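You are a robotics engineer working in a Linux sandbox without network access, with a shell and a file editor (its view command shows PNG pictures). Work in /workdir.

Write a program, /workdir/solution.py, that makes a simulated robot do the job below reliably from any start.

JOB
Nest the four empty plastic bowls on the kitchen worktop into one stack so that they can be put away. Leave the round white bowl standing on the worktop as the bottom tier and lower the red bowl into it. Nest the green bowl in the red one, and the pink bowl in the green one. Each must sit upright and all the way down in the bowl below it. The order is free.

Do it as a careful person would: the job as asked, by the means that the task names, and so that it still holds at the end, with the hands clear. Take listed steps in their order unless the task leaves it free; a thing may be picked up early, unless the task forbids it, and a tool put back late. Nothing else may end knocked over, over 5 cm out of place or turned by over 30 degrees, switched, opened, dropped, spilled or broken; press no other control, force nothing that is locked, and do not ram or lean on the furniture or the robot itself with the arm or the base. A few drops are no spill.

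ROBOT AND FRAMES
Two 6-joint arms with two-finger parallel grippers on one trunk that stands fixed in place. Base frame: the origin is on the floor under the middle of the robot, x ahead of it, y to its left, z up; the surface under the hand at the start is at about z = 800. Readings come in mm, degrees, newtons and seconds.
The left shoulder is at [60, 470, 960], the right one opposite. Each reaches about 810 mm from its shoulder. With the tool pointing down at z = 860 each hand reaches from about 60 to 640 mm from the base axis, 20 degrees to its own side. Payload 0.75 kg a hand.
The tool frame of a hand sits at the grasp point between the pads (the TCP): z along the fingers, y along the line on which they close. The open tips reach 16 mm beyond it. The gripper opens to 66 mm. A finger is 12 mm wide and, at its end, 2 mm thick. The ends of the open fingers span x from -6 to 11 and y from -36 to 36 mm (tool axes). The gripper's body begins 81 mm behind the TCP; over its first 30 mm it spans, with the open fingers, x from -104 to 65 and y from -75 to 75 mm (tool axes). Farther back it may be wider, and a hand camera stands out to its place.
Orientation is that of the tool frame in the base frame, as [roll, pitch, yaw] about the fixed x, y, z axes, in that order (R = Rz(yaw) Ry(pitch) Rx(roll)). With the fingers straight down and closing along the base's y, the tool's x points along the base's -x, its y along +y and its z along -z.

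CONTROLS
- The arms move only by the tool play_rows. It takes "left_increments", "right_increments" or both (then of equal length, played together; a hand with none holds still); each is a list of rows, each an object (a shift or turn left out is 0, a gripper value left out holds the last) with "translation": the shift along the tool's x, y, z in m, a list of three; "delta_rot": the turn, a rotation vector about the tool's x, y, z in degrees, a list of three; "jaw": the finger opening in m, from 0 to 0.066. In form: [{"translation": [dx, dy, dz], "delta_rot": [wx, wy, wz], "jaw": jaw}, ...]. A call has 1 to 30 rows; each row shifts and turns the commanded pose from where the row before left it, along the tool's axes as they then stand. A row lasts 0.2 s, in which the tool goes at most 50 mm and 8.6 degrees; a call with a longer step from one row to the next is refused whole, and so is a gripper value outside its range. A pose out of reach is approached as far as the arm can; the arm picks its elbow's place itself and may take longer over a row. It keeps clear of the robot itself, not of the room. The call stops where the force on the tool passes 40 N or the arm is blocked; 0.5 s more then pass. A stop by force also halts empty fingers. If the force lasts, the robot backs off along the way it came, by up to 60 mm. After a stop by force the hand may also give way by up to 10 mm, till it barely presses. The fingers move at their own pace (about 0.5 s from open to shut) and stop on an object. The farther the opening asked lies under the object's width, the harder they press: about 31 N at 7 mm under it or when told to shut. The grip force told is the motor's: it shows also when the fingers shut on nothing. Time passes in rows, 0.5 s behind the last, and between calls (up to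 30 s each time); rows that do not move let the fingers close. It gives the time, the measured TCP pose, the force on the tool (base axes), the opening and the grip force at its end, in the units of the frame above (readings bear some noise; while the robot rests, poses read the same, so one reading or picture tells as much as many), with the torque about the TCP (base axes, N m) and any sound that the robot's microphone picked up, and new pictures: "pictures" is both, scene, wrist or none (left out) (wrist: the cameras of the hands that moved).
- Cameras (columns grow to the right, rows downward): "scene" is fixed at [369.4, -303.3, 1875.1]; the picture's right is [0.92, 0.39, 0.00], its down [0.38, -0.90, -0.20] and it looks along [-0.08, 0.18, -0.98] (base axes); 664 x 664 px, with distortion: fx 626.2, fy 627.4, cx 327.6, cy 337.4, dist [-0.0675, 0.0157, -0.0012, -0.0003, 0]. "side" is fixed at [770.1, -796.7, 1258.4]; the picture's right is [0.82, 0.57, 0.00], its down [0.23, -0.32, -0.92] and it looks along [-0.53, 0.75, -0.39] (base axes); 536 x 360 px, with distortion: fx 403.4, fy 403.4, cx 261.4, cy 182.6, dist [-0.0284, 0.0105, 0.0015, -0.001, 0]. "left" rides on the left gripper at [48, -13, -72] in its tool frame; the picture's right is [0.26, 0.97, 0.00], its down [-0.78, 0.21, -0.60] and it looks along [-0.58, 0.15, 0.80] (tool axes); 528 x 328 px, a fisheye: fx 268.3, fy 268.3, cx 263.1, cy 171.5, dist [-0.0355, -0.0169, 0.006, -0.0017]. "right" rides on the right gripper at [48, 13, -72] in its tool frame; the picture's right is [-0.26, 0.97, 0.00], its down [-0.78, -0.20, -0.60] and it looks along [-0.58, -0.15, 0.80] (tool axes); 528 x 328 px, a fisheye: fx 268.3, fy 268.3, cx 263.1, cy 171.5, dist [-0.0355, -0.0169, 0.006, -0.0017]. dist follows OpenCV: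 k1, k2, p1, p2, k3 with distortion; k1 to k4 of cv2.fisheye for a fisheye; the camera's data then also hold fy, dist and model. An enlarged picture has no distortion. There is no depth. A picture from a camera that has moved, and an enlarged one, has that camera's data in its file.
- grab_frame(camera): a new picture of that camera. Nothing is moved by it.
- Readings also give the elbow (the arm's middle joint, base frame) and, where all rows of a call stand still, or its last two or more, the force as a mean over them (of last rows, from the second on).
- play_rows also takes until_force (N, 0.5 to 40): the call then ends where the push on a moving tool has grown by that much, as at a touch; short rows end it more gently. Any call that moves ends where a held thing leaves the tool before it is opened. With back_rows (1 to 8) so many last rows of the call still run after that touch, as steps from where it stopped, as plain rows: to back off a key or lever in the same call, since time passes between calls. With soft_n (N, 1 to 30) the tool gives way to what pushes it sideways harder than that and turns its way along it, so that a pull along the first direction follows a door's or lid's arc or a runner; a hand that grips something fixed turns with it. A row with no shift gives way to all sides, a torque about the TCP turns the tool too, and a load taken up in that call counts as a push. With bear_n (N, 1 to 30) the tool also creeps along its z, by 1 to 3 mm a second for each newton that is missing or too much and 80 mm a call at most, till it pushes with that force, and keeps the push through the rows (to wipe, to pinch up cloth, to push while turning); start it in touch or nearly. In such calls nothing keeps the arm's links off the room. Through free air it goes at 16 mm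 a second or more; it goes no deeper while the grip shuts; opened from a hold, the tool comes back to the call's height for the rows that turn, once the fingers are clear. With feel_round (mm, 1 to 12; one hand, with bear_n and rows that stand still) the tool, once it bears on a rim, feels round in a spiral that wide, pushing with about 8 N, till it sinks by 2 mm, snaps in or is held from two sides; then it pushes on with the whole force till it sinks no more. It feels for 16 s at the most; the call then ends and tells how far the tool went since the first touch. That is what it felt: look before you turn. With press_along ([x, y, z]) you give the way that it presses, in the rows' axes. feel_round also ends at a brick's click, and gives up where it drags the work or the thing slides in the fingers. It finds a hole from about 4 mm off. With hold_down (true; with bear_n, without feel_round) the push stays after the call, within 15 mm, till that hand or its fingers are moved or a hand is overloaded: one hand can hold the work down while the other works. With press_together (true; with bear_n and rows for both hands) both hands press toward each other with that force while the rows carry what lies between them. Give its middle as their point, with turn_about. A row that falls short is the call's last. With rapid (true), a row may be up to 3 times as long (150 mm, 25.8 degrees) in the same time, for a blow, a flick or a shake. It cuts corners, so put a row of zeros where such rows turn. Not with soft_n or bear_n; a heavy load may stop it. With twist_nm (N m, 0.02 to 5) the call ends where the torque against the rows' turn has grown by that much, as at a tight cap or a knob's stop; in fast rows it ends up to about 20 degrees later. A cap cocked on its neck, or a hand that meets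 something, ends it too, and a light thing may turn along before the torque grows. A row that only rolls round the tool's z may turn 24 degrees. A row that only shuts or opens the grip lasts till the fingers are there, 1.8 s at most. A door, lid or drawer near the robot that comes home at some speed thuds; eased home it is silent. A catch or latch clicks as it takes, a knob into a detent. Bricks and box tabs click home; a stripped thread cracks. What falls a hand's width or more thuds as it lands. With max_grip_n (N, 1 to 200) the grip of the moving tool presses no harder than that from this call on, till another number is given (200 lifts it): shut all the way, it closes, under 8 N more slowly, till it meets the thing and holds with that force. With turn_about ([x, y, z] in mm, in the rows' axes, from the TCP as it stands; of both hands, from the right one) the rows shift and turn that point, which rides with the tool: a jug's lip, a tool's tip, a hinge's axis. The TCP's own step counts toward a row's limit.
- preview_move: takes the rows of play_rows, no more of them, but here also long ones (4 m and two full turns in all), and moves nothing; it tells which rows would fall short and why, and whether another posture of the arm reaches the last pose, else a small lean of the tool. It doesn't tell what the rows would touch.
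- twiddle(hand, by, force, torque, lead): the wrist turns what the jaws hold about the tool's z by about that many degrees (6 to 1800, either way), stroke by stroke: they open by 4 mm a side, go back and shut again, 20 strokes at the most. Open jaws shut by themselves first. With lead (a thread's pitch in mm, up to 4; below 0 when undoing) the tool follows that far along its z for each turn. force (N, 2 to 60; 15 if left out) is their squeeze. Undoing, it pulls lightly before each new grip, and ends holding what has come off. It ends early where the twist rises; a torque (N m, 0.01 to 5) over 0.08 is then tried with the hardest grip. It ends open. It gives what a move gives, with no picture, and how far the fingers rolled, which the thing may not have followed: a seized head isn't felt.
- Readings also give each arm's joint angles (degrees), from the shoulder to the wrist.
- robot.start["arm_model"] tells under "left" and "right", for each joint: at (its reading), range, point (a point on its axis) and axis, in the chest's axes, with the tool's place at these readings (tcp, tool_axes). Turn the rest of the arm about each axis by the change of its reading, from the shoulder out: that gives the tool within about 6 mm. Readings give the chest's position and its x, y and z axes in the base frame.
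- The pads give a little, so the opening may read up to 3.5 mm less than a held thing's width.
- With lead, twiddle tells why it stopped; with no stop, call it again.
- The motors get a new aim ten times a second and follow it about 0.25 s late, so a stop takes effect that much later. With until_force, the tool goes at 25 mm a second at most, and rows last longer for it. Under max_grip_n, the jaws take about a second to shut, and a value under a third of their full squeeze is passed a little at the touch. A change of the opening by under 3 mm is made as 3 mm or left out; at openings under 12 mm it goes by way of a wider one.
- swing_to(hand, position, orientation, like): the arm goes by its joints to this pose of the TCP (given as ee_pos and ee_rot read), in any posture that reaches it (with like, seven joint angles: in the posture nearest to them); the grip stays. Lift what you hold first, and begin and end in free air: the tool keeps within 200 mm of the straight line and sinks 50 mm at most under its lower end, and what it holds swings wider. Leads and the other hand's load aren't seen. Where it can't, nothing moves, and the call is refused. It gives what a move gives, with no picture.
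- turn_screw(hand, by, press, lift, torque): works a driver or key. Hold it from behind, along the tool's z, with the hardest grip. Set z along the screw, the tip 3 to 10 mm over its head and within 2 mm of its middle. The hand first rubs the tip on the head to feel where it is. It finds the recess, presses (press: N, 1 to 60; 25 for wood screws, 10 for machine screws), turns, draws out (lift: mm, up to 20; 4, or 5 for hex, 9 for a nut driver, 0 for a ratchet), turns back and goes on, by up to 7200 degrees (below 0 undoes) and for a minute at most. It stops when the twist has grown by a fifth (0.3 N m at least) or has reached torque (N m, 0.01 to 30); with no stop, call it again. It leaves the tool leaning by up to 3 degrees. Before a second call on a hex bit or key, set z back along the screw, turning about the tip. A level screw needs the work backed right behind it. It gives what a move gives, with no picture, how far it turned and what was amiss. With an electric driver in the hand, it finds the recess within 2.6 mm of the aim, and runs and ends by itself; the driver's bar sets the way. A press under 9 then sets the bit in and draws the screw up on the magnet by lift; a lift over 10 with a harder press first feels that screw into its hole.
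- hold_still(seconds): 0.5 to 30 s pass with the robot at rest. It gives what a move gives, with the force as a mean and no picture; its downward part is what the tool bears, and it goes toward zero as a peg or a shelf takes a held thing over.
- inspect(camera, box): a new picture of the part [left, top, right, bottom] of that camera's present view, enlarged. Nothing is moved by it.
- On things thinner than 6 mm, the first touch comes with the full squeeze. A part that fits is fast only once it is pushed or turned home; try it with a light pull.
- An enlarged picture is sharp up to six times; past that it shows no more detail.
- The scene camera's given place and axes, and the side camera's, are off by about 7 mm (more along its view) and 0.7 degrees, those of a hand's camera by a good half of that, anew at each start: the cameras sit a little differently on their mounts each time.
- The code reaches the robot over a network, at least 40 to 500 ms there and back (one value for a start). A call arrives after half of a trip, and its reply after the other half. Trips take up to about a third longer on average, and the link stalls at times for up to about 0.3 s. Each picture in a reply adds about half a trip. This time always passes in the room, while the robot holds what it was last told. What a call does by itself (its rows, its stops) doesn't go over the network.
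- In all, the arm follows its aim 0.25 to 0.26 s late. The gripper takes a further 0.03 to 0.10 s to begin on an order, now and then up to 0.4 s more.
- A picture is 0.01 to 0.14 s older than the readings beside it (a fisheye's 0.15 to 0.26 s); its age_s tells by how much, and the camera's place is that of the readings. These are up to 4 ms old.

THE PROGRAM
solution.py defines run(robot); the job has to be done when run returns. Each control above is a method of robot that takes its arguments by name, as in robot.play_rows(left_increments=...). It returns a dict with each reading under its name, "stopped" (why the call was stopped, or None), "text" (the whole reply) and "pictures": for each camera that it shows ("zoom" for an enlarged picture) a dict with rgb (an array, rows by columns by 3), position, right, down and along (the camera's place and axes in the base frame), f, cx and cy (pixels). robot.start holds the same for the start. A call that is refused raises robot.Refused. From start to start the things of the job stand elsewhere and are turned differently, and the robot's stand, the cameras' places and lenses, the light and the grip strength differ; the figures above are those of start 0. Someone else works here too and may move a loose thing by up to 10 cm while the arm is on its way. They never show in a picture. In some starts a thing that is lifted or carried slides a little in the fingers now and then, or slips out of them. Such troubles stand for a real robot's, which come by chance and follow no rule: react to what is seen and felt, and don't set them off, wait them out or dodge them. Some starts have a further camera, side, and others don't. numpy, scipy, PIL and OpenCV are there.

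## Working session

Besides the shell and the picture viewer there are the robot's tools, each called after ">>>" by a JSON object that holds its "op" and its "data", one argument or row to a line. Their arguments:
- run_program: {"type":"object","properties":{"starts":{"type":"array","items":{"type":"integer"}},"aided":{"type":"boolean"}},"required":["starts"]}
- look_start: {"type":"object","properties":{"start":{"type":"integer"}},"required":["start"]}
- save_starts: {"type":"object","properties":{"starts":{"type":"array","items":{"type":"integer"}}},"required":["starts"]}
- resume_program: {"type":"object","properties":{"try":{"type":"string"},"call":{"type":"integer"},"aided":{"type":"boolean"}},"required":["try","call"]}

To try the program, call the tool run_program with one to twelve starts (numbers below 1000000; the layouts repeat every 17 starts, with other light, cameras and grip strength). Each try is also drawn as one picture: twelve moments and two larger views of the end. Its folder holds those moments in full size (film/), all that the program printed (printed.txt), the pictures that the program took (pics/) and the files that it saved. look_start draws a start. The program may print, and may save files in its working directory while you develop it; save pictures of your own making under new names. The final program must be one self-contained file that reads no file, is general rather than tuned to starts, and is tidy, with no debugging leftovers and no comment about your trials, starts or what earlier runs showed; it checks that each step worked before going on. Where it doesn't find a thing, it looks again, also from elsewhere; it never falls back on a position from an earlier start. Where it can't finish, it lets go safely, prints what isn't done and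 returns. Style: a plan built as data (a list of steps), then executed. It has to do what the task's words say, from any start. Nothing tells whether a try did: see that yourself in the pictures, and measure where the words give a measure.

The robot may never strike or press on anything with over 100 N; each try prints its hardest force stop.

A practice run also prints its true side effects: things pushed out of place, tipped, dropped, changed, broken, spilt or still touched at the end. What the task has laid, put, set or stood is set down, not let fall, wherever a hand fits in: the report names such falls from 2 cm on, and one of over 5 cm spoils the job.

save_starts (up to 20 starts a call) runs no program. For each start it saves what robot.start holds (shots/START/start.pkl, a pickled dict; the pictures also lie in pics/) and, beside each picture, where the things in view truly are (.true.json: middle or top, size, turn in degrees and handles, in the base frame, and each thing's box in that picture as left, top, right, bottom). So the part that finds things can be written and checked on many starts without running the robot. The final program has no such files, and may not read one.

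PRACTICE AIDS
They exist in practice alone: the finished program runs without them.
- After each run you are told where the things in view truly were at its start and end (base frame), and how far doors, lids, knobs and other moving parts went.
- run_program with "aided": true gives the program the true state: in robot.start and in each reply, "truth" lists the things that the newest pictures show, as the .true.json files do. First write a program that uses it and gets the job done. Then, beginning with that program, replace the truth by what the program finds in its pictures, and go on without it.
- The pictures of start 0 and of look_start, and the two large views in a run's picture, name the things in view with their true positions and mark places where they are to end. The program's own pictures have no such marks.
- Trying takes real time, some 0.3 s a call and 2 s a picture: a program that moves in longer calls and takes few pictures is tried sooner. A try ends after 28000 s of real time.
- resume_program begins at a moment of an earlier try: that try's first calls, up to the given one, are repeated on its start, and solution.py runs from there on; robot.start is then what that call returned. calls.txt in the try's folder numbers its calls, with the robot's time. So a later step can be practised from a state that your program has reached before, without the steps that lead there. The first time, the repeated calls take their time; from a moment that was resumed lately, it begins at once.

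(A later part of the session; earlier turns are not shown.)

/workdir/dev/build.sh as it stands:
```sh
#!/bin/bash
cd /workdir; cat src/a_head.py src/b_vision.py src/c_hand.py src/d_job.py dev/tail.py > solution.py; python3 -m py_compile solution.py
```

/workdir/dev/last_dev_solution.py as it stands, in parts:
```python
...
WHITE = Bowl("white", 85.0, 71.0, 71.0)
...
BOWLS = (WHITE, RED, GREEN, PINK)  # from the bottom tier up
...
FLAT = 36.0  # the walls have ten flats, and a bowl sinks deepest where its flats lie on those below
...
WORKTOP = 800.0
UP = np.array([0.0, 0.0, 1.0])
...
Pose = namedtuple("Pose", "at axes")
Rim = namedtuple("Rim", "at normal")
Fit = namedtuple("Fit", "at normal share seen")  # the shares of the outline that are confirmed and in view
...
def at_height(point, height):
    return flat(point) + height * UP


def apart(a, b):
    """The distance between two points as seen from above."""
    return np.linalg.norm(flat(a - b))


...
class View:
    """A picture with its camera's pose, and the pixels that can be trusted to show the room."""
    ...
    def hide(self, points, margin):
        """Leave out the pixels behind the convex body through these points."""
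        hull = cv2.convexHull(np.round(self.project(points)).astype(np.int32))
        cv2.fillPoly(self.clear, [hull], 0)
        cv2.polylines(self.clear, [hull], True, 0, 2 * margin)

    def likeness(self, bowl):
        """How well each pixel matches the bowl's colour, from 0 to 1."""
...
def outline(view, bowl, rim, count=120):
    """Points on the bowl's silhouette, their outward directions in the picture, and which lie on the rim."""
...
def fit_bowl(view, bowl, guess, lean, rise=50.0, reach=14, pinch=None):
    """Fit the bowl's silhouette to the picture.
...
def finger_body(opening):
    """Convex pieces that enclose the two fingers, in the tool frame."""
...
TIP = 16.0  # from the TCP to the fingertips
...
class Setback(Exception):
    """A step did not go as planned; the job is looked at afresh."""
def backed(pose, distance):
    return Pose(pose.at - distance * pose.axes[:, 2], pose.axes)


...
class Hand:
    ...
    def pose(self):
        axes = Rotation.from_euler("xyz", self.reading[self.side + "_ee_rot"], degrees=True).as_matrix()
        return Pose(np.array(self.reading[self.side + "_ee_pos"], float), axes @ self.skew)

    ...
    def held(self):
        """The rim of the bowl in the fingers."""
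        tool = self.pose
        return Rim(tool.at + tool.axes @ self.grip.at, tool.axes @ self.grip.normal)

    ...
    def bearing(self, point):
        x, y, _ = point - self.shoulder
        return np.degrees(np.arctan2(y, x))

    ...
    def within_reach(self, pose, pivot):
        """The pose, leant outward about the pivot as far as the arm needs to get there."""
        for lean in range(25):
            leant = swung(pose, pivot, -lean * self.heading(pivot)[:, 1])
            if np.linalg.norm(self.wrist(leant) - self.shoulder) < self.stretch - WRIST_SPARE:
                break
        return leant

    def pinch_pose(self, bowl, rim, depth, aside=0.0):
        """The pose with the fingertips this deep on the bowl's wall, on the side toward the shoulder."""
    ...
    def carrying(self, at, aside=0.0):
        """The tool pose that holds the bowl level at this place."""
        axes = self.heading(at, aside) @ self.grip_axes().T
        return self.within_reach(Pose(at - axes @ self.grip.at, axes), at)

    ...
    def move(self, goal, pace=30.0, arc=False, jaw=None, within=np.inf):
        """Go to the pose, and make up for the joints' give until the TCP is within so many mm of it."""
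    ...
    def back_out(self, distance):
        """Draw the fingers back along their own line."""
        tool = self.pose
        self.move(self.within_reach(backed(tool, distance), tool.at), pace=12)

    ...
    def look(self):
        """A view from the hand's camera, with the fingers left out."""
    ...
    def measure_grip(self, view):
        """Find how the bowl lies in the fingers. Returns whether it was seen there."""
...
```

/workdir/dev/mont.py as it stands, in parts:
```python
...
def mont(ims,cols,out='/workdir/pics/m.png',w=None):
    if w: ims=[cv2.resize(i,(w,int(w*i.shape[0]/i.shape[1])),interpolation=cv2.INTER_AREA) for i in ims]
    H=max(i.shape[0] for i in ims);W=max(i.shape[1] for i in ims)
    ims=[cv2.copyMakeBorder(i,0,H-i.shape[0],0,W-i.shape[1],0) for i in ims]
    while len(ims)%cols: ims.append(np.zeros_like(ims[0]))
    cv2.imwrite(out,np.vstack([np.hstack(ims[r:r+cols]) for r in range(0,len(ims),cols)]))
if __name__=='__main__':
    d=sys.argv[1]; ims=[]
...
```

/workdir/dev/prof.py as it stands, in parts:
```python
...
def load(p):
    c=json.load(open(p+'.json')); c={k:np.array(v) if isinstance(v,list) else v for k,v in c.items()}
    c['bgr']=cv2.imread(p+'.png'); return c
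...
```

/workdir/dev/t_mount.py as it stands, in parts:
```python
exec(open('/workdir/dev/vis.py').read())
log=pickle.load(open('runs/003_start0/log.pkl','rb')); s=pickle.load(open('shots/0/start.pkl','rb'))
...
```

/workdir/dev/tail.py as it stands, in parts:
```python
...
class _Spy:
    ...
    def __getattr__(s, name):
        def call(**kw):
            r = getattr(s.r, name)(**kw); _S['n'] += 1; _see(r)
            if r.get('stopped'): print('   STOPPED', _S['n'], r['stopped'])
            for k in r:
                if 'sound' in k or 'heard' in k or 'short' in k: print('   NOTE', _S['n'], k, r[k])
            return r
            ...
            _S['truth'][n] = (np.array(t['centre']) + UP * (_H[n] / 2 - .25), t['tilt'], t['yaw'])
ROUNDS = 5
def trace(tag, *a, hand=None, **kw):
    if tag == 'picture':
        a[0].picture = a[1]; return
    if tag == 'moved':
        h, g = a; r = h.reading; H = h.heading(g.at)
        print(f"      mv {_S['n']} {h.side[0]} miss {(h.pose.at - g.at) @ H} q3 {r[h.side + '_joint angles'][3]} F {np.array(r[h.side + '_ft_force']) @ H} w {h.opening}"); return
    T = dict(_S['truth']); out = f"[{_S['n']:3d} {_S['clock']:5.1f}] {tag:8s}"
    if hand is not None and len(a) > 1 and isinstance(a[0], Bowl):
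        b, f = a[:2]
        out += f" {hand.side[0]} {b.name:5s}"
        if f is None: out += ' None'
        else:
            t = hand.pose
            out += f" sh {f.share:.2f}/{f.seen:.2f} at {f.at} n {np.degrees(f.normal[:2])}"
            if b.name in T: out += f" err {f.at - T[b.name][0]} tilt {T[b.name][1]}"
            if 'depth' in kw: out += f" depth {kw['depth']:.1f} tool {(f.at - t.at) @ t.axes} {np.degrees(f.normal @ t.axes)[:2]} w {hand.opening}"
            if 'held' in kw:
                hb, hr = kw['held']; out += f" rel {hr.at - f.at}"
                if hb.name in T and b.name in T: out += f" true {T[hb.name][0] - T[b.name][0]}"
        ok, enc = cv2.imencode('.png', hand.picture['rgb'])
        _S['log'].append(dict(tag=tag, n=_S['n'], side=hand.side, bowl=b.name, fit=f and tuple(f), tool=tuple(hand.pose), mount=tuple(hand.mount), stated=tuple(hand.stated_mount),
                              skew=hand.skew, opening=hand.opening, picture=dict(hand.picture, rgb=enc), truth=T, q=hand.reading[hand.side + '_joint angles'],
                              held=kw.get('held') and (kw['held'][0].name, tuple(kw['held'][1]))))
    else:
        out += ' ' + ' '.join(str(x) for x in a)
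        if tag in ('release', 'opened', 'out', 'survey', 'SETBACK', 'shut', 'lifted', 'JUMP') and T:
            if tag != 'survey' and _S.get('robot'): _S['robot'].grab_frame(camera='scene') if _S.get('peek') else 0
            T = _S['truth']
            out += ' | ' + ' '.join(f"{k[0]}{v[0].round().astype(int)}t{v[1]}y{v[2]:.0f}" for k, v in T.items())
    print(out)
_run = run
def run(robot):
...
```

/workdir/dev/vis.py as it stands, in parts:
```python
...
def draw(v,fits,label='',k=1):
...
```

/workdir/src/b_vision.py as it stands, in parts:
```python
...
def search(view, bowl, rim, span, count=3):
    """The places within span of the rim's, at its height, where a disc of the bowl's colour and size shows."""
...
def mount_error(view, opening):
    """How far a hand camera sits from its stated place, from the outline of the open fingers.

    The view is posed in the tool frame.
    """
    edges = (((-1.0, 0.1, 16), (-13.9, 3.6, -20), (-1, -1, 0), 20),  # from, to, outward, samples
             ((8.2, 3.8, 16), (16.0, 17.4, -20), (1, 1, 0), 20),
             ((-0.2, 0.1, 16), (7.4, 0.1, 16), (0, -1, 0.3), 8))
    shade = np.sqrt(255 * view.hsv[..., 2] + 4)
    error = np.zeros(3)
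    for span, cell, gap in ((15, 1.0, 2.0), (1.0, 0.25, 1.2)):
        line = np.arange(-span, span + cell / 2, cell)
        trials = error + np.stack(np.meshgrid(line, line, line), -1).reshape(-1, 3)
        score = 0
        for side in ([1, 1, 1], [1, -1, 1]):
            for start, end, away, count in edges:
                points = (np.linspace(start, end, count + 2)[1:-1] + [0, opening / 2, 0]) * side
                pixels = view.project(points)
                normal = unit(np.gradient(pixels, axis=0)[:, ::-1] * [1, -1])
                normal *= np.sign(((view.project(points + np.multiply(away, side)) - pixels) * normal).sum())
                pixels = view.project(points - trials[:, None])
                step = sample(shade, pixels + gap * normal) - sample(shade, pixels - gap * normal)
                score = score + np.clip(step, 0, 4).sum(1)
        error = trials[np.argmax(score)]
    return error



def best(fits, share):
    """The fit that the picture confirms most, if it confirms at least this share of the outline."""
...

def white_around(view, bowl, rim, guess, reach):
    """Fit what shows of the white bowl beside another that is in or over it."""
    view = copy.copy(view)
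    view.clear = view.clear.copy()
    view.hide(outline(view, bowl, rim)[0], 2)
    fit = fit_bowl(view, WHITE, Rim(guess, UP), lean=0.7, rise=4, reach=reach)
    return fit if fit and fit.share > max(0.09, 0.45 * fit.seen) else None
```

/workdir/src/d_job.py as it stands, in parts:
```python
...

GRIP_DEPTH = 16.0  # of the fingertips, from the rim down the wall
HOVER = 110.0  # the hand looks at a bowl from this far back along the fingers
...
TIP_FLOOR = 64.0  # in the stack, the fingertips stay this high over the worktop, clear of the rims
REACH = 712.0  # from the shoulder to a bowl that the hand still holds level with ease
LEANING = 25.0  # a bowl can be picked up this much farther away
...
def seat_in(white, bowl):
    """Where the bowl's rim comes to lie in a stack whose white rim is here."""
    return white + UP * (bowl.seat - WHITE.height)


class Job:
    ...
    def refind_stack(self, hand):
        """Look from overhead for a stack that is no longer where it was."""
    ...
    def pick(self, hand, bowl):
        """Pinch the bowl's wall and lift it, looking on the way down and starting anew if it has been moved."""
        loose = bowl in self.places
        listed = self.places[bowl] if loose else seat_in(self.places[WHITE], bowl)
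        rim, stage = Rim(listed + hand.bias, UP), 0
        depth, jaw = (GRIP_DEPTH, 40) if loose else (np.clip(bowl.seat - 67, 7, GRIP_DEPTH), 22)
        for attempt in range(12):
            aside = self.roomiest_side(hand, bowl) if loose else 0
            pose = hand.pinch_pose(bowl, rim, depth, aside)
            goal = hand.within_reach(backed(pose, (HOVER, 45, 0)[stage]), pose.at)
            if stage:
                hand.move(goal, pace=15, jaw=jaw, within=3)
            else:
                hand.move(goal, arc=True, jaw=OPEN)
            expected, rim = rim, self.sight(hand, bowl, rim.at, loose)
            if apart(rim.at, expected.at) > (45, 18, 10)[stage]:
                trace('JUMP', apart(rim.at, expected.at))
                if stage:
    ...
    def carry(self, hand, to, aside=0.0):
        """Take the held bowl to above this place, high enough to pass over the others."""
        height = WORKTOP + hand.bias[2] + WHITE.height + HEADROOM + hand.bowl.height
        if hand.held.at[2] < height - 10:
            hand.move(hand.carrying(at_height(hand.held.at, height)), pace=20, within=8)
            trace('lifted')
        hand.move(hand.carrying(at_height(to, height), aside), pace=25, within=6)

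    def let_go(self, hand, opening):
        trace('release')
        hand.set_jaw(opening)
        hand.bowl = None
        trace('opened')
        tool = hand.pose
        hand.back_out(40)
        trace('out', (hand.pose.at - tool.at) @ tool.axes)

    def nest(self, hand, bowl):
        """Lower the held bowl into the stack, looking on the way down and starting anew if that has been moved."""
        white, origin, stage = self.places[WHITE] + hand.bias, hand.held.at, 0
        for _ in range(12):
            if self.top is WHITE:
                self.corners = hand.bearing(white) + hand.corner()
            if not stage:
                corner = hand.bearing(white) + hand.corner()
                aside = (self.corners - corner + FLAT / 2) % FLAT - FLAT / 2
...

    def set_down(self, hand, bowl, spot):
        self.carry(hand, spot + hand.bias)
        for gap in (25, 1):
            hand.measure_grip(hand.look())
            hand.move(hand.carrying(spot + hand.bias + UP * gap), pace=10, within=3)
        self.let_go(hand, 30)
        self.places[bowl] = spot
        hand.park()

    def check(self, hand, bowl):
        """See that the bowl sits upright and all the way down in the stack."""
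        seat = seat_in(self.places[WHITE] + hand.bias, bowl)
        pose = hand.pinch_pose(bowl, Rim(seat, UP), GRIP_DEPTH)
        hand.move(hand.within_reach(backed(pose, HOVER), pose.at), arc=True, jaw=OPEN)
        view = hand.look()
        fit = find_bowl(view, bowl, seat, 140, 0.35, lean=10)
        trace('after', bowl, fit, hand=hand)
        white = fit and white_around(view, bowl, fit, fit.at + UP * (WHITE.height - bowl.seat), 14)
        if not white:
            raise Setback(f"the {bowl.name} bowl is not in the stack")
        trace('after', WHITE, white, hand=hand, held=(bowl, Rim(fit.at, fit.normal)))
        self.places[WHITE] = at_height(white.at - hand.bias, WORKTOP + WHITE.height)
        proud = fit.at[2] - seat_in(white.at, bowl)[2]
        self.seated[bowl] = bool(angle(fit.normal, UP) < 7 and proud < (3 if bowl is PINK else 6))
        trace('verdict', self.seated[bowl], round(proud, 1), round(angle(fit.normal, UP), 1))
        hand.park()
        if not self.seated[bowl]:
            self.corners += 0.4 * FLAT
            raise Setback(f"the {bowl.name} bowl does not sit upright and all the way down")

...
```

View /workdir/pics/m.png

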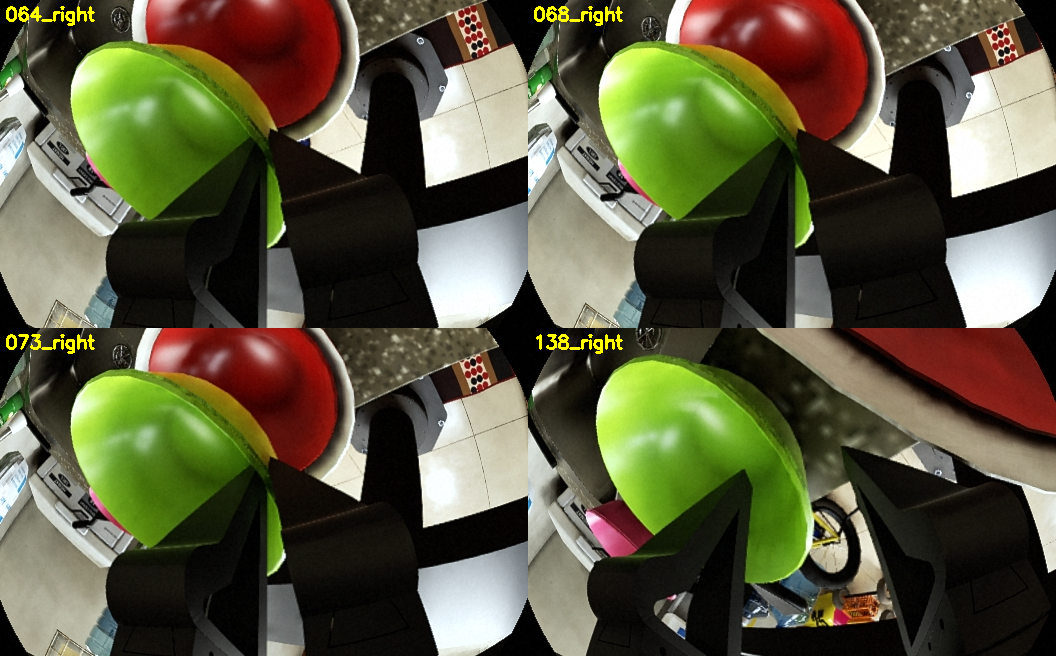

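```bash
cd /workdir; cat > dev/base_eval.py <<'EOF'
import glob, sys
exec(open('/workdir/dev/vis.py').read())
from multiprocessing import Pool
NB={b.name:b for b in BOWLS}
def view_of(e):
    pic=dict(e['picture'],rgb=cv2.imdecode(e['picture']['rgb'],1))
    t=Pose(*e['tool']); m=Pose(*e['mount'])
    v=View(pic,Pose(t.at+t.axes@m.at,t.axes@m.axes))
    for p in finger_body(e['opening']): v.hide(t.at+p@t.axes.T,3)
    return v
def one(f):
    out=[]
    rng=np.random.default_rng(0)
    for e in pickle.load(open(f,'rb')):
        if e['tag']!='base': continue
        hb=NB[e['held'][0]]; hr=Rim(*e['held'][1]); T=e['truth']
        top=BOWLS[BOWLS.index(hb)-1]
        if hb.name not in T or 'white' not in T: continue
        off=hr.at-T[hb.name][0]
        h=T[hb.name][0][2]-T['white'][0][2]-(hb.seat-71)
        stage=0 if h>55 else 1 if h>24 else 2
        v=view_of(e); v.hide(outline(v,hb,hr)[0],2)
        row=[]
        d=rng.normal(size=3)*([8,8,3] if stage==0 else [2,2,1.5])
        for b in (top,WHITE):
            true=T[b.name][0]+off
            fit=fit_bowl(v,b,Rim(true+d,UP),lean=0.7,rise=4,reach=14 if stage else 30)
            row.append(None if not fit else (fit.share,fit.seen,*(fit.at-true)))
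        out.append((f,e['n'],hb.name,stage,row))
    return out
if __name__=='__main__':
    R=sum(Pool(8).map(one,sorted(sum([glob.glob(f'/workdir/runs/{r}_start*/log.pkl') for r in sys.argv[1:]],[]))),[])
    for name in ('red','green','pink'):
        for stage in range(3):
            for k,lab in enumerate(('top','white')):
                if name=='red' and k==0: continue
                A=[r[4][k] for r in R if r[2]==name and r[3]==stage]
                n=len(A); A=np.array([a for a in A if a]).reshape(-1,5)
                ok=A[:,0]>np.maximum(.09,.45*A[:,1])
                B=A[ok]
                if len(B): print(f'{name:5s} st{stage} {lab:5s} n {n} ok {ok.sum()} share {B[:,0].mean():.2f} min {B[:,0].min():.2f} seen {B[:,1].mean():.2f} mean',B[:,2:].mean(0),'sd',B[:,2:].std(0),'max',np.abs(B[:,2:]).max(0))
                else: print(name,stage,lab,n,'none')
EOF
python3 dev/base_eval.py 007 009
```

```text
red   st0 white n 19 ok 19 share 0.21 min 0.14 seen 0.24 mean [ 0.2 -0.9  1. ] sd [1.7 1.4 1. ] max [3.8 3.5 2. ]
red   st1 white n 18 ok 18 share 0.18 min 0.11 seen 0.20 mean [0.1 0.2 0.6] sd [1.4 0.9 0.6] max [3.7 2.4 1.6]
red   st2 white n 18 ok 18 share 0.24 min 0.12 seen 0.27 mean [ 0.2 -0.   0.1] sd [1.5 1.2 1. ] max [3.8 2.3 2.8]
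green st0 top   n 31 ok 31 share 0.27 min 0.14 seen 0.28 mean [ 0.2 -2.4  0.8] sd [1.3 2.6 1.4] max [3.2 6.4 3. ]
green st0 white n 31 ok 19 share 0.18 min 0.11 seen 0.21 mean [-0.4  0.2  0.3] sd [1.5 1.5 0.5] max [3.  2.7 2.1]
green st1 top   n 19 ok 18 share 0.18 min 0.12 seen 0.23 mean [-0.9  0.8 -1.3] sd [3.2 3.2 1.5] max [7.  7.8 4.2]
green st1 white n 19 ok 19 share 0.17 min 0.12 seen 0.19 mean [ 0.5  0.1 -1.1] sd [1.3 0.7 1.3] max [2.6 1.3 3.1]
green st2 top   n 19 ok 7 share 0.16 min 0.09 seen 0.25 mean [ 1.2 -0.2 -0.8] sd [0.8 0.8 0.4] max [2.7 1.3 1.7]
green st2 white n 19 ok 19 share 0.24 min 0.12 seen 0.27 mean [ 0.4  0.6 -0.3] sd [1.5 0.8 1. ] max [3.  2.  2.3]
pink  st0 top   n 16 ok 16 share 0.26 min 0.12 seen 0.27 mean [-0.2  0.7 -0.5] sd [1.2 2.5 1. ] max [2.7 6.3 3.7]
pink  st0 white n 16 ok 16 share 0.20 min 0.15 seen 0.21 mean [-0.1  0.7 -0. ] sd [1.7 2.1 0.4] max [3.8 7.1 0.8]
pink  st1 top   n 16 ok 16 share 0.24 min 0.12 seen 0.25 mean [ 0.2 -0.   0.8] sd [1.2 1.1 0.9] max [2.8 2.3 2.8]
pink  st1 white n 16 ok 16 share 0.18 min 0.14 seen 0.19 mean [ 0.4 -0.2  0.8] sd [1.4 1.  0.6] max [2.7 2.2 2.5]
pink  st2 top   n 16 ok 15 share 0.18 min 0.13 seen 0.24 mean [ 1.7 -0.6 -1.1] sd [1.9 2.  0.4] max [5.3 6.4 2. ]
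pink  st2 white n 16 ok 16 share 0.18 min 0.13 seen 0.22 mean [ 0.8 -0.4  1. ] sd [1.5 1.3 2.9] max [4.3 2.9 9.4]
```

```bash
cd /workdir; cp -r src dev/src_009; python3 - <<'EOF'
import re
p='src/b_vision.py'; s=open(p).read()
s=s[:s.index('def white_around')]+'''def find_below(view, bowl, rim, lower, guess, reach):
    """Fit what shows of the lower bowl beside another that is in or over it."""
    view = copy.copy(view)
    view.clear = view.clear.copy()
    view.hide(outline(view, bowl, rim)[0], 2)
    fit = fit_bowl(view, lower, Rim(guess, UP), lean=0.7, rise=4, reach=reach)
    return fit if fit and fit.share > max(0.09, 0.45 * fit.seen) else None


'''
s=s.replace("    return error\n\n\n\n","    return error\n\n\n")
open(p,'w').write(s)
p='src/d_job.py'; s=open(p).read()
s=s.replace("""white_around(
                    view, bowl, fit, at_height""","""find_below(
                    view, bowl, fit, WHITE, at_height""")
s=s.replace("white = fit and white_around(view, bowl, fit, fit.at","white = fit and find_below(view, bowl, fit, WHITE, fit.at")
s=s.replace("GRIP_DEPTH = 16.0","GRIP_DEPTH = 28.0")
old=s[s.index("    def nest(self"):s.index("    def set_down(")]
new='''    def stack_in(self, view, hand, white, reach):
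        """Where the white rim is under the held bowl; against a light ground the top bowl tells it."""
        for lower in (WHITE, self.top):
            guess = seat_in(white, lower)
            fit = find_below(view, hand.bowl, hand.held, lower, guess, reach)
            trace('base', lower, fit, hand=hand, held=(hand.bowl, hand.held))
            if fit:
                return white + fit.at - guess
        return None

    def nest(self, hand, bowl):
        """Lower the held bowl into the stack, looking on the way down and starting anew if that has been moved."""
        white, origin, aside = self.places[WHITE] + hand.bias, hand.held.at, 0.0
        stage = 0 if bowl in self.places else 1
        for _ in range(12):
            corner = hand.bearing(white) + hand.corner() + aside
            if self.top is WHITE:
                self.corners = corner
            aside += (self.corners - corner + FLAT / 2) % FLAT - FLAT / 2
            trace('aside', aside, hand.corner())
            if not stage:
                self.carry(hand, white, aside)
            else:
                seat = seat_in(white, bowl)
                level = hand.carrying(seat, aside)
                tips = backed(level, -TIP).at[2] - (white[2] - WHITE.height)
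                gap = 38 if stage == 1 else np.clip(TIP_FLOOR - tips, 4, MOST_GAP)
                hand.move(hand.carrying(seat + UP * gap, aside), pace=10, within=3)
            view = hand.look()
            if stage < 2 and not hand.measure_grip(view):
                raise Setback(f"the {bowl.name} bowl is no longer in the hand")
            seen = self.stack_in(view, hand, white, 14 if stage else 30)
            if seen is None:
                self.carry(hand, origin)
                if not self.refind_stack(hand):
                    raise Setback("the stack is not in sight")
                white, stage = self.places[WHITE] + hand.bias, 0
                continue
            moved, white = apart(seen, white), seen
            self.places[WHITE] = at_height(white - hand.bias, WORKTOP + WHITE.height)
            if moved > (20, 10, 7)[stage]:
                trace('JUMP', moved)
                stage = 0
            elif stage < 2:
                stage += 1
            else:
                break
        else:
            raise Setback("the stack does not stay where it is")
        trace('gap', gap, hand.held.at - seat_in(white, bowl))
        self.let_go(hand, WHITE.radius - bowl.radius)
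        self.top = bowl
        self.places.pop(bowl, None)
        self.seated.pop(bowl, None)

'''
s=s.replace(old,new).replace("REACH = 712.0","MOST_GAP = 22.0\nREACH = 712.0")
s=s.replace("pose = hand.pinch_pose(bowl, Rim(seat, UP), GRIP_DEPTH)","pose = hand.pinch_pose(bowl, Rim(seat, UP), TIP)")
s=s.replace("pose = hand.pinch_pose(bowl, rim, depth, aside)\n            goal = hand.within_reach(backed(pose, (HOVER, 45, 0)[stage]), pose.at)","pose = hand.pinch_pose(bowl, rim, depth, aside)\n            goal = hand.within_reach(backed(pose, (HOVER + depth - TIP, 29 + depth, 0)[stage]), pose.at)")
s=s.replace("        hand.back_out(40)\n","        hand.back_out(48)\n")
open(p,'w').write(s)
p='dev/tail.py'; s=open(p).read()
s=s.replace("ROUNDS = 5\n","ROUNDS = 4\n_F = open('trace.txt', 'w')\ndef _p(*a): print(*a, file=_F, flush=True)\n")
s=s.replace("print('   STOPPED'","_p('   STOPPED'").replace("print('   NOTE'","_p('   NOTE'").replace('print(f"      mv','_p(f"      mv').replace("    print(out)\n","    _p(out)\n    if tag == 'SETBACK': print(out[:110])\n")
open(p,'w').write(s)
EOF
dev/build.sh; grep -n "white_around" -r src; cat > dev/summ.py <<'EOF'
import sys,glob,re
for d in sorted(glob.glob(f'/workdir/runs/{sys.argv[1]}_start*'),key=lambda d:int(d.split('start')[1])):
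    L=open(d+'/trace.txt').read().split('\n'); out=[]; cur=''
    for l in L:
        m=re.search(r'\] held +(.) (\w+) .*depth ([-0-9.]+).* w ([0-9.]+)',l)
        if 'STEP     pick' in l: cur+=' |'+l.split()[-2][0]+l.split()[-3][0].upper()
        elif m: cur+=f' {float(m[3]):.0f}'+('c' if float(m[4])>2.7 else '')
        elif 'verdict' in l: cur+=' =>'+','.join(l.split()[-3:])[0:1]+' '+','.join(l.split()[-2:])
        elif 'STOPPED' in l: cur+=' STOP('+l.split('): ')[-1][:22]+')'
        elif 'JUMP' in l: cur+=' J'
        elif 'SETBACK' in l: cur+=' SB'
        elif 'refind' in l: cur+=' refind'
    print(d.split('start')[1].rjust(4),cur[:400])
EOF
```

```text
(no output)
```

>>> {"op": "run_program", "data": {
  "starts": [2,3,4,7,8,12,13,39,1,5,11,14],
  "aided": true
}}

```text
start 2: the program ran to its end; ended at 147 s after 96 calls; force stops 0; side effects: none; picture: runs/011_start2/film.png
truly, at the start (base frame, mm): soup bowl middle [474.0, -374.0, 830.0], turned -171.0 degrees; soup bowl middle [466.0, -142.0, 836.0], turned 21.0 degrees; dessert bowl middle [436.0, 61.0, 828.0], turned -88.0 degrees; coconut bowl middle [455.0, 315.0, 831.0], turned -85.0 degrees
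truly, at the end (base frame, mm): soup bowl middle [465.0, -141.0, 834.0], turned -159.0 degrees; soup bowl middle [466.0, -140.0, 836.0], turned 24.0 degrees; dessert bowl middle [465.0, -141.0, 836.0], turned -123.0 degrees; coconut bowl middle [465.0, -141.0, 851.0], turned -123.0 degrees
truly, parts that move: bike handlebar turns from -60 (shut) to 60 (open) degrees: -42 at the start, -42 to -42 on the way, -42 at the end

start 3: the program ran to its end; ended at 132 s after 92 calls; force stops 0; side effects: none; picture: runs/011_start3/film.png
truly, at the start (base frame, mm): soup bowl middle [500.0, -401.0, 830.0], turned -83.0 degrees; soup bowl middle [587.0, -120.0, 836.0], turned -103.0 degrees; dessert bowl middle [450.0, 80.0, 828.0], turned -90.0 degrees; coconut bowl middle [446.0, 316.0, 831.0], turned -179.0 degrees
truly, at the end (base frame, mm): soup bowl middle [580.0, -122.0, 834.0], turned -61.0 degrees; soup bowl middle [581.0, -122.0, 836.0], turned -101.0 degrees; dessert bowl middle [580.0, -122.0, 836.0], turned -131.0 degrees; coconut bowl middle [580.0, -122.0, 848.0], turned 121.0 degrees
truly, parts that move: bike handlebar turns from -60 (shut) to 60 (open) degrees: -42 at the start, -42 to -42 on the way, -42 at the end

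start 4: the program ran to its end; ended at 147 s after 92 calls; force stops 0; side effects: none; picture: runs/011_start4/film.png
truly, at the start (base frame, mm): soup bowl middle [521.0, -333.0, 830.0], turned -89.0 degrees; soup bowl middle [536.0, -150.0, 836.0], turned -84.0 degrees; dessert bowl middle [496.0, 51.0, 828.0], turned 117.0 degrees; coconut bowl middle [501.0, 293.0, 831.0], turned -117.0 degrees
truly, at the end (base frame, mm): soup bowl middle [530.0, -152.0, 834.0], turned -60.0 degrees; soup bowl middle [531.0, -152.0, 836.0], turned -84.0 degrees; dessert bowl middle [531.0, -152.0, 836.0], turned 82.0 degrees; coconut bowl middle [531.0, -152.0, 848.0], turned -170.0 degrees

start 7: the program ran to its end; ended at 119 s after 83 calls; force stops 0; side effects: none; picture: runs/011_start7/film.png
truly, at the start (base frame, mm): soup bowl middle [489.0, -299.0, 830.0], turned 110.0 degrees; soup bowl middle [455.0, -100.0, 836.0], turned -90.0 degrees; dessert bowl middle [442.0, 92.0, 828.0], turned -105.0 degrees; coconut bowl middle [457.0, 291.0, 831.0], turned 94.0 degrees
truly, at the end (base frame, mm): soup bowl middle [448.0, -97.0, 834.0], turned 130.0 degrees; soup bowl middle [449.0, -99.0, 836.0], turned -89.0 degrees; dessert bowl middle [448.0, -98.0, 836.0], turned -121.0 degrees; coconut bowl middle [448.0, -98.0, 848.0], turned 59.0 degrees
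truly, parts that move: bike handlebar turns from -60 (shut) to 60 (open) degrees: -42 at the start, -42 to -42 on the way, -42 at the end

start 8: the program ran to its end; ended at 103 s after 73 calls; force stops 0; side effects: none; picture: runs/011_start8/film.png
truly, at the start (base frame, mm): soup bowl middle [510.0, -305.0, 830.0], turned -163.0 degrees; soup bowl middle [403.0, -67.0, 836.0], turned -82.0 degrees; dessert bowl middle [389.0, 125.0, 828.0], turned -165.0 degrees; coconut bowl middle [401.0, 332.0, 831.0], turned -165.0 degrees
truly, at the end (base frame, mm): soup bowl middle [399.0, -65.0, 834.0], turned -150.0 degrees; soup bowl middle [401.0, -66.0, 836.0], turned -79.0 degrees; dessert bowl middle [399.0, -65.0, 836.0], turned 175.0 degrees; coconut bowl middle [399.0, -65.0, 848.0], turned 175.0 degrees
truly, parts that move: bike handlebar turns from -60 (shut) to 60 (open) degrees: -42 at the start, -42 to -42 on the way, -42 at the end

start 12: the program ran to its end; ended at 177 s after 113 calls; force stops 0; side effects: none; picture: runs/011_start12/film.png
truly, at the start (base frame, mm): soup bowl middle [555.0, -281.0, 830.0], turned -86.0 degrees; soup bowl middle [557.0, -81.0, 836.0], turned 85.0 degrees; dessert bowl middle [508.0, 131.0, 828.0], turned -92.0 degrees; coconut bowl middle [495.0, 388.0, 831.0], turned -162.0 degrees; saucepan middle [232.0, -968.0, 948.0], turned -140.0 degrees; back burner knob middle [70.0, -748.0, 823.0], turned to 0.0 degrees (shut 0.0, open 160.0); rice cooker lever middle [603.0, -950.0, 868.0], slid to -0.0 (shut 0.0, open 18.0); oil bottle cap middle [750.0, -828.0, 991.0], turned -90.0 degrees; front burner knob middle [-60.0, -748.0, 823.0], turned to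 0.0 degrees (shut 0.0, open 160.0)
truly, at the end (base frame, mm): soup bowl middle [554.0, -85.0, 834.0], turned -57.0 degrees; soup bowl middle [555.0, -83.0, 836.0], turned 85.0 degrees; dessert bowl middle [554.0, -85.0, 836.0], turned -128.0 degrees; coconut bowl middle [554.0, -85.0, 848.0], turned 124.0 degrees
truly, parts that move: back burner knob turns from 0 (shut) to 160 (open) degrees: 0 at the start, 0 to 0 on the way, 0 at the end; rice cooker lever slides from 0 (shut) to 18 (open) mm: -0 at the start, -0 to -0 on the way, -0 at the end; front burner knob turns from 0 (shut) to 160 (open) degrees: 0 at the start, 0 to 0 on the way, 0 at the end; bike handlebar turns from -60 (shut) to 60 (open) degrees: -42 at the start, -42 to -42 on the way, -42 at the end

start 13: the program ran to its end; ended at 202 s after 158 calls; force stops 0; side effects: none; picture: runs/011_start13/film.png
truly, at the start (base frame, mm): soup bowl middle [465.0, -334.0, 830.0], turned -178.0 degrees; soup bowl middle [455.0, -150.0, 836.0], turned -90.0 degrees; dessert bowl middle [450.0, 30.0, 828.0], turned -90.0 degrees; coconut bowl middle [449.0, 266.0, 831.0], turned -53.0 degrees
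truly, at the end (base frame, mm): soup bowl middle [470.0, -136.0, 834.0], turned -160.0 degrees; soup bowl middle [472.0, -135.0, 836.0], turned -88.0 degrees; dessert bowl middle [470.0, -136.0, 836.0], turned -88.0 degrees; coconut bowl middle [469.0, -137.0, 855.0], turned -74.0 degrees
truly, parts that move: bike handlebar turns from -60 (shut) to 60 (open) degrees: -42 at the start, -42 to -42 on the way, -42 at the end
[100 132.9] SETBACK  the pink bowl does not sit upright and all the way down | r[ 447 -153  863]t0y-161 w[ 449
[108 140.6] SETBACK  the right hand does not see the pink bowl | r[ 456 -146  872]t16y-161 w[ 457 -145  880]t1
[125 161.8] SETBACK  the right hand does not see the pink bowl | r[ 463 -139  871]t15y-160 w[ 464 -139  880]t1
[158 201.9] SETBACK  the pink bowl does not sit upright and all the way down | r[ 470 -136  863]t0y-160 w[ 472

start 39: the program ran to its end; ended at 134 s after 77 calls; force stops 0; side effects: none; picture: runs/011_start39/film.png
truly, at the start (base frame, mm): soup bowl middle [536.0, -328.0, 830.0], turned -94.0 degrees; soup bowl middle [455.0, -100.0, 836.0], turned -90.0 degrees; dessert bowl middle [450.0, 80.0, 828.0], turned -90.0 degrees; coconut bowl middle [453.0, 275.0, 831.0], turned -80.0 degrees
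truly, at the end (base frame, mm): soup bowl middle [451.0, -105.0, 834.0], turned -82.0 degrees; soup bowl middle [452.0, -107.0, 836.0], turned -85.0 degrees; dessert bowl middle [451.0, -105.0, 836.0], turned -116.0 degrees; coconut bowl middle [451.0, -105.0, 848.0], turned -116.0 degrees

start 1: the program ran to its end; ended at 110 s after 81 calls; force stops 0; side effects: none; picture: runs/011_start1/film.png
truly, at the start (base frame, mm): soup bowl middle [428.0, -360.0, 830.0], turned -151.0 degrees; soup bowl middle [405.0, -100.0, 836.0], turned -90.0 degrees; dessert bowl middle [400.0, 80.0, 828.0], turned -90.0 degrees; coconut bowl middle [400.0, 250.0, 831.0], turned -90.0 degrees
truly, at the end (base frame, mm): soup bowl middle [414.0, -114.0, 834.0], turned -122.0 degrees; soup bowl middle [414.0, -116.0, 836.0], turned -88.0 degrees; dessert bowl middle [414.0, -114.0, 836.0], turned -117.0 degrees; coconut bowl middle [414.0, -114.0, 848.0], turned -117.0 degrees

start 5: the program ran to its end; ended at 117 s after 79 calls; force stops 1, the hardest at 40 N; side effects: none; picture: runs/011_start5/film.png
truly, at the start (base frame, mm): soup bowl middle [536.0, -328.0, 830.0], turned -94.0 degrees; soup bowl middle [455.0, -100.0, 836.0], turned -90.0 degrees; dessert bowl middle [450.0, 80.0, 828.0], turned -90.0 degrees; coconut bowl middle [453.0, 275.0, 831.0], turned -80.0 degrees
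truly, at the end (base frame, mm): soup bowl middle [456.0, -108.0, 834.0], turned -86.0 degrees; soup bowl middle [458.0, -110.0, 836.0], turned -89.0 degrees; dessert bowl middle [456.0, -108.0, 836.0], turned -118.0 degrees; coconut bowl middle [456.0, -108.0, 848.0], turned -118.0 degrees

start 11: the program ran to its end; ended at 125 s after 73 calls; force stops 0; side effects: none; picture: runs/011_start11/film.png
truly, at the start (base frame, mm): soup bowl middle [405.0, -305.0, 830.0], turned 122.0 degrees; soup bowl middle [405.0, -100.0, 836.0], turned -90.0 degrees; dessert bowl middle [400.0, 80.0, 828.0], turned -90.0 degrees; coconut bowl middle [395.0, 277.0, 831.0], turned 167.0 degrees
truly, at the end (base frame, mm): soup bowl middle [406.0, -101.0, 834.0], turned 129.0 degrees; soup bowl middle [404.0, -101.0, 836.0], turned -88.0 degrees; dessert bowl middle [406.0, -101.0, 836.0], turned -120.0 degrees; coconut bowl middle [406.0, -101.0, 848.0], turned 132.0 degrees

start 14: the program ran to its end; ended at 118 s after 81 calls; force stops 0; side effects: none; picture: runs/011_start14/film.png
truly, at the start (base frame, mm): soup bowl middle [475.0, -329.0, 830.0], turned 86.0 degrees; soup bowl middle [405.0, -100.0, 836.0], turned -90.0 degrees; dessert bowl middle [400.0, 80.0, 828.0], turned -90.0 degrees; coconut bowl middle [391.0, 265.0, 831.0], turned -177.0 degrees; steel fork middle [725.0, -100.0, 889.0], turned -178.0 degrees
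truly, at the end (base frame, mm): soup bowl middle [407.0, -113.0, 834.0], turned 91.0 degrees; soup bowl middle [408.0, -114.0, 836.0], turned -91.0 degrees; dessert bowl middle [407.0, -113.0, 836.0], turned -121.0 degrees; coconut bowl middle [407.0, -113.0, 848.0], turned 167.0 degrees
```

```bash
cd /workdir; python3 dev/summ.py 011; echo; grep -v ' mv ' runs/011_start13/trace.txt | grep -v 'found ' | cut -c1-200 | sed -n '/STEP     set_down left pink/,$p' | sed -n '9,75p'
```

```text
   1  |rR 30 30 29 =>T 1.0,1.6 |gR 30 28 26 =>T -1.5,2.0 |pL 29 31 32 =>T -1.5,0.6
   2  |rR 33 26 26 =>T 0.1,0.7 |gR 27c 28c 27c =>T -1.6,1.8 |pL 28 26 24 |pR 32 30 32 =>T 2.0,2.0
   3  |rR 27 28 30 =>T 0.4,1.6 |gR 29c 28c 29c =>T -1.9,2.2 |pL 28 27 29 |pR 29 20 12 =>T -1.1,1.6
   4  |rR 31c 32c 32c =>T 0.7,1.1 |gR 29c 30c 29c =>T -1.9,2.5 |pL 28 28 28 |pR 27c 26c 26c =>T -0.4,1.6
   5  |rR 31 26 29 =>T -2.9,0.1 |gR 33 32 29 =>T -1.7,1.9 |pL 26 STOP(the force on the tool ) 27 28 =>T -0.9,1.9
   7  |rR J 25 27 28 =>T -0.6,1.0 |gR 27 23 22 =>T -2.0,2.6 |pL 27 23 24 =>T -1.5,2.4
   8  |rR 31c 24c 24c =>T -2.3,1.2 |gL 27 26 26 =>T -1.3,1.3 |pL 28c 28c 28c =>T -1.0,1.8
  11  |rR 27 28 26 =>T -2.3,1.5 |gR 28c 28c 26c =>T -2.0,2.5 |pL 26 21 20 =>T -1.0,1.2
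  12  |rR 30c 28c 25 =>T -0.3,1.4 |gL 25 21 22 |gR 27c 29c 28c =>T -1.5,1.8 |pL 30 26 27 |pR 29c 31c 30c =>T -1.2,2.4
  13  |rR J 26 28 28 =>T 0.5,1.5 |gR 28c 25c 24c =>T -2.0,1.5 |pL 26 26 26 |pR 29 27 24 =>F 1.3,10.9 SB |pR SB |pR J SB |pR J 1 1 =>F 8.1,4.6 SB
  14  |rR 32 26 25 =>T -1.3,0.3 |gR 27 28 J 28 30 =>T -2.3,4.2 |pL 29c 28c 29c =>T -1.4,2.1
  39  |rR 29c 28c 29c =>T -2.9,0.7 |gR 26 26 26 =>T -1.4,2.4 |pL 28 29 28 =>T -1.6,1.9

[ 81 110.4] sight    r pink  sh 0.81/0.89 at [448.3  45.7 856.9] n [ 0.4 -0.5] err [-0.7  0.7 -4.4] tilt 0
[ 83 112.5] sight    r pink  sh 0.66/0.82 at [450.8  46.6 861. ] n [0.6 0.1] err [ 1.8  1.6 -0.2] tilt 0
[ 85 114.5] sight    r pink  sh 0.50/0.79 at [449.1  46.  860.7] n [0.1 0.7] err [ 0.1  1.  -0.6] tilt 0
[ 85 114.5] before shut [-0.8  0.3 -1.3] 0
[ 86 115.6] shut     2.1 | r[ 451 -150  863]t0y-161 w[ 452 -149  871]t0y-88 g[ 450 -150  864]t0y-86 p[455  43 862]t3y-75
[ 88 116.9] held     r pink  sh 0.27/0.47 at [454.   42.7 879.2] n [ 0.6 -1.7] err [-1.  -1.3 -0.1] tilt 2 depth 29.3 tool [  8.5 -62.   10.2] [  1.  -20.2] w 2.1
[ 88 116.9] STEP     nest right pink None
[ 88 116.9] aside    -1.2138224166150877 18.0
[ 89 118.8] lifted    | r[ 451 -150  863]t0y-161 w[ 452 -149  871]t0y-88 g[ 450 -150  864]t0y-86 p[457  41 958]t1y-76
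[ 91 121.4] held     r pink  sh 0.27/0.47 at [ 446.1 -136.   958.3] n [-0.  -0.9] err [ 0.1 -0.  -0.9] tilt 1 depth 27.2 tool [  9.  -62.3  11.7] [  1.2 -19.6] w 2.1
[ 91 121.4] base     r white sh 0.12/0.18 at [ 451.8 -150.2  871.1] n [-0. -0.] err [-0.2 -1.2 -0.1] tilt 0 rel [-5.6 14.2 87.2] true [-6. 13. 88.]
[ 91 121.4] aside    -0.07402990251085839 18.0
[ 93 123.5] held     r pink  sh 0.27/0.46 at [ 454.8 -148.9  914.4] n [ 0.2 -0.7] err [ 0.8  0.1 -0.8] tilt 2 depth 23.7 tool [  9.1 -62.2  15.3] [  1.6 -19.8] w 2.1
[ 93 123.5] base     r white sh 0.13/0.16 at [ 451.2 -149.6  871. ] n [-0. -0.] err [-0.8 -0.6 -0.3] tilt 0 rel [ 3.6  0.7 43.4] true [ 2.  0. 44.]
[ 93 123.5] aside    -0.1618436580554956 18.0
[ 95 125.3] base     r white sh 0.13/0.16 at [ 450.1 -149.2  871.1] n [0. 0.] err [-1.9 -0.2 -0.2] tilt 0 rel [ 0.9 -2.  14.9] true [-2. -3. 16.]
[ 95 125.3] gap      7.823700121896195 [ 0.9 -2.   7.4]
[ 95 125.3] release   | r[ 451 -150  863]t0y-161 w[ 452 -149  871]t0y-88 g[ 450 -150  864]t0y-86 p[ 450 -152  887]t1y-89
[ 96 127.2] opened    | r[ 449 -151  864]t2y-160 w[ 451 -150  871]t1y-88 g[ 449 -151  866]t3y-87 p[ 447 -151  882]t2y-88
[ 97 128.9] out      [  2.   -3.  -49.9] | r[ 447 -153  863]t0y-161 w[ 449 -152  871]t0y-88 g[ 447 -153  864]t0y-87 p[ 447 -153  878]t0y-87
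[ 97 128.9] STEP     check right pink None
[ 99 130.3] after    r pink  sh 0.53/0.97 at [ 436.9 -148.8  880.6] n [-8.6  6.6] err [-10.1   4.2   2.4] tilt 0
[ 99 130.3] after    r white sh 0.38/0.53 at [ 448.5 -153.3  871.8] n [-0.1  0.2] err [-0.5 -1.3  0.6] tilt 0 rel [-11.6   4.5   8.8] true [-2. -1.  7.]
[ 99 130.3] verdict  False 1.3 10.9
[100 132.9] SETBACK  the pink bowl does not sit upright and all the way down | r[ 447 -153  863]t0y-161 w[ 449 -152  871]t0y-88 g[ 447 -153  864]t0y-87 p[ 447 -153  878]t0y-87
[101 132.9] survey   pink | r[ 447 -153  863]t0y-161 w[ 449 -152  871]t0y-88 g[ 447 -153  864]t0y-87 p[ 447 -153  878]t0y-87
[101 132.9] STEP     pick right pink None
[103 135.5] sight    r pink  sh 0.57/0.74 at [ 447.1 -153.2  877.8] n [-0.9 -0.1] err [ 0.1 -0.2 -0.5] tilt 0
[105 137.7] sight    r pink  sh 0.50/0.72 at [ 446.3 -152.8  876.7] n [-1.8 -0.7] err [-0.7  0.2 -1.5] tilt 0
[108 140.6] sight    r pink  None
[108 140.6] SETBACK  the right hand does not see the pink bowl | r[ 456 -146  872]t16y-161 w[ 457 -145  880]t16y-87 g[ 455 -146  873]t16y-86 p[ 452 -148  886]t16y-86
[112 146.5] survey   pink | r[ 453 -149  863]t0y-160 w[ 455 -148  871]t0y-88 g[ 453 -149  864]t0y-88 p[ 453 -149  878]t0y-88
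[112 146.5] STEP     pick right pink None
[114 149.1] sight    r pink  sh 0.47/0.95 at [ 445.3 -102.   855.7] n [-14.3  17.2] err [ -7.7  47.  -22.5] tilt 0
[117 152.6] sight    r pink  sh 0.42/0.47 at [ 453.2 -148.5  875.7] n [-2.6 -0.3] err [ 0.2  0.5 -2.5] tilt 0
[117 152.6] JUMP     47.16681947110997 | r[ 453 -149  863]t0y-160 w[ 455 -148  871]t0y-88 g[ 453 -149  864]t0y-88 p[ 453 -149  878]t0y-88
[120 156.9] sight    r pink  sh 0.53/0.78 at [ 450.4 -151.1  882.7] n [ 1.1 -1.6] err [-2.6 -2.1  4.4] tilt 0
[122 158.8] sight    r pink  sh 0.57/0.80 at [ 454.7 -148.   876. ] n [-0.1 -1.8] err [ 1.7  1.  -2.3] tilt 0
[125 161.8] sight    r pink  None
[125 161.8] SETBACK  the right hand does not see the pink bowl | r[ 463 -139  871]t15y-160 w[ 464 -139  880]t15y-86 g[ 462 -140  873]t15y-87 p[ 460 -142  886]t15y-87
[129 167.7] survey   pink | r[ 460 -143  863]t0y-161 w[ 463 -142  871]t0y-89 g[ 461 -143  864]t0y-89 p[ 461 -143  878]t0y-89
[129 167.7] STEP     pick right pink None
[131 170.3] sight    r pink  sh 0.47/0.97 at [454.3 -96.4 855.7] n [-14.   17.3] err [ -6.7  46.6 -22.6] tilt 0
[135 174.9] sight    r pink  sh 0.44/0.47 at [ 461.5 -142.1  876.4] n [-2.7 -0.4] err [ 0.5  0.9 -1.9] tilt 0
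[135 174.9] JUMP     46.323347403842426 | r[ 460 -143  863]t0y-161 w[ 463 -142  871]t0y-89 g[ 461 -143  864]t0y-89 p[ 461 -143  878]t0y-89
[138 179.2] sight    r pink  sh 0.57/0.81 at [ 459.4 -143.3  878. ] n [-1.7 -1.6] err [-1.6 -0.3 -0.3] tilt 0
[140 181.3] sight    r pink  sh 0.47/0.81 at [ 457.2 -142.9  884.6] n [1.3 4.7] err [-3.8  0.1  6.3] tilt 0
[143 183.8] sight    r pink  sh 0.44/0.70 at [ 462.1 -141.4  872.5] n [-4.7 -0.1] err [ 1.1  1.6 -5.8] tilt 0
[143 183.8] before shut [ 0.1  5.3 20.7] 0
[147 188.4] shut     3.1 | r[ 477 -131  872]t18y-161 w[ 479 -130  881]t17y-88 g[ 476 -132  874]t19y-87 p[ 473 -134  887]t19y-87
[149 189.7] held     r pink  sh 0.33/0.56 at [ 468.  -137.7  882.7] n [-4.9 -1.9] err [-1.  -0.7 -2.5] tilt 4 depth 0.7 tool [  2.6 -62.3  38.7] [  1.  -20.1] w 2.1
[149 189.7] STEP     nest right pink None
[149 189.7] aside    13.340553862082132 18.0
[151 191.8] held     r pink  sh 0.30/0.56 at [ 463.8 -128.   916.6] n [0.1 0.4] err [ 0.8  1.  -1.7] tilt 2 depth 0.6 tool [  2.6 -62.2  39.1] [  0.7 -20.4] w 2.1
[151 191.8] base     r white sh 0.16/0.18 at [ 471.3 -134.6  871.1] n [-0. -0.] err [-0.7  0.4 -0.2] tilt 0 rel [-7.5  6.6 45.5] true [-9.  6. 47.]
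[151 191.8] aside    14.357651096449601 18.0
[153 193.8] base     r white sh 0.23/0.23 at [ 470.1 -134.9  872.2] n [-0.1  0. ] err [-1.9  0.1  0.9] tilt 0 rel [-0.5 -0.1 10.8] true [-3. -2. 14.]
[153 193.8] gap      4.0 [-0.5 -0.1  3.3]
[153 193.8] release   | r[ 470 -136  863]t0y-160 w[ 472 -135  871]t0y-88 g[ 470 -136  864]t0y-88 p[ 469 -137  885]t2y-74
[154 195.7] opened    | r[ 470 -136  863]t0y-160 w[ 472 -135  871]t0y-88 g[ 470 -136  864]t0y-88 p[ 469 -137  885]t2y-74
[155 197.4] out      [  1.   -1.7 -47.4] | r[ 470 -136  863]t0y-160 w[ 472 -135  871]t0y-88 g[ 470 -136  864]t0y-88 p[ 469 -137  885]t2y-74
[155 197.4] STEP     check right pink None
[157 199.2] after    r pink  sh 0.62/0.93 at [ 466.9 -136.4  888.3] n [0.4 4.6] err [-2.1  0.6  3.1] tilt 2
[157 199.2] after    r white sh 0.40/0.43 at [ 470.8 -136.1  872.7] n [-0.2  0.1] err [-1.2 -1.1  1.4] tilt 0 rel [-3.9 -0.4 15.6] true [-3. -2. 14.]
[157 199.2] verdict  False 8.1 4.6
[158 201.9] SETBACK  the pink bowl does not sit upright and all the way down | r[ 470 -136  863]t0y-160 w[ 472 -135  871]t0y-88 g[ 470 -136  864]t0y-88 p[ 469 -137  885]t2y-74
```

```bash
cd /workdir; cat > dev/show.py <<'EOF'
import sys
exec(open('/workdir/dev/base_eval.py').read().split('def one')[0])
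L=pickle.load(open(f'/workdir/runs/{sys.argv[1]}/log.pkl','rb')); ims=[]
for n in sys.argv[2:]:
    E=[e for e in L if e['n']==int(n)]; v=view_of(E[0])
    ims.append(draw(v,[(NB[e['bowl']],e['fit'] and Fit(*e['fit'])) for e in E],n+' '+E[0]['tag']))
    ims.append(cv2.cvtColor((v.likeness(NB[E[0]['bowl']])*255).astype(np.uint8),cv2.COLOR_GRAY2BGR))
mont(ims,2)
EOF
python3 dev/show.py 011_start13 99 108 114
```

```text
(no output)
```

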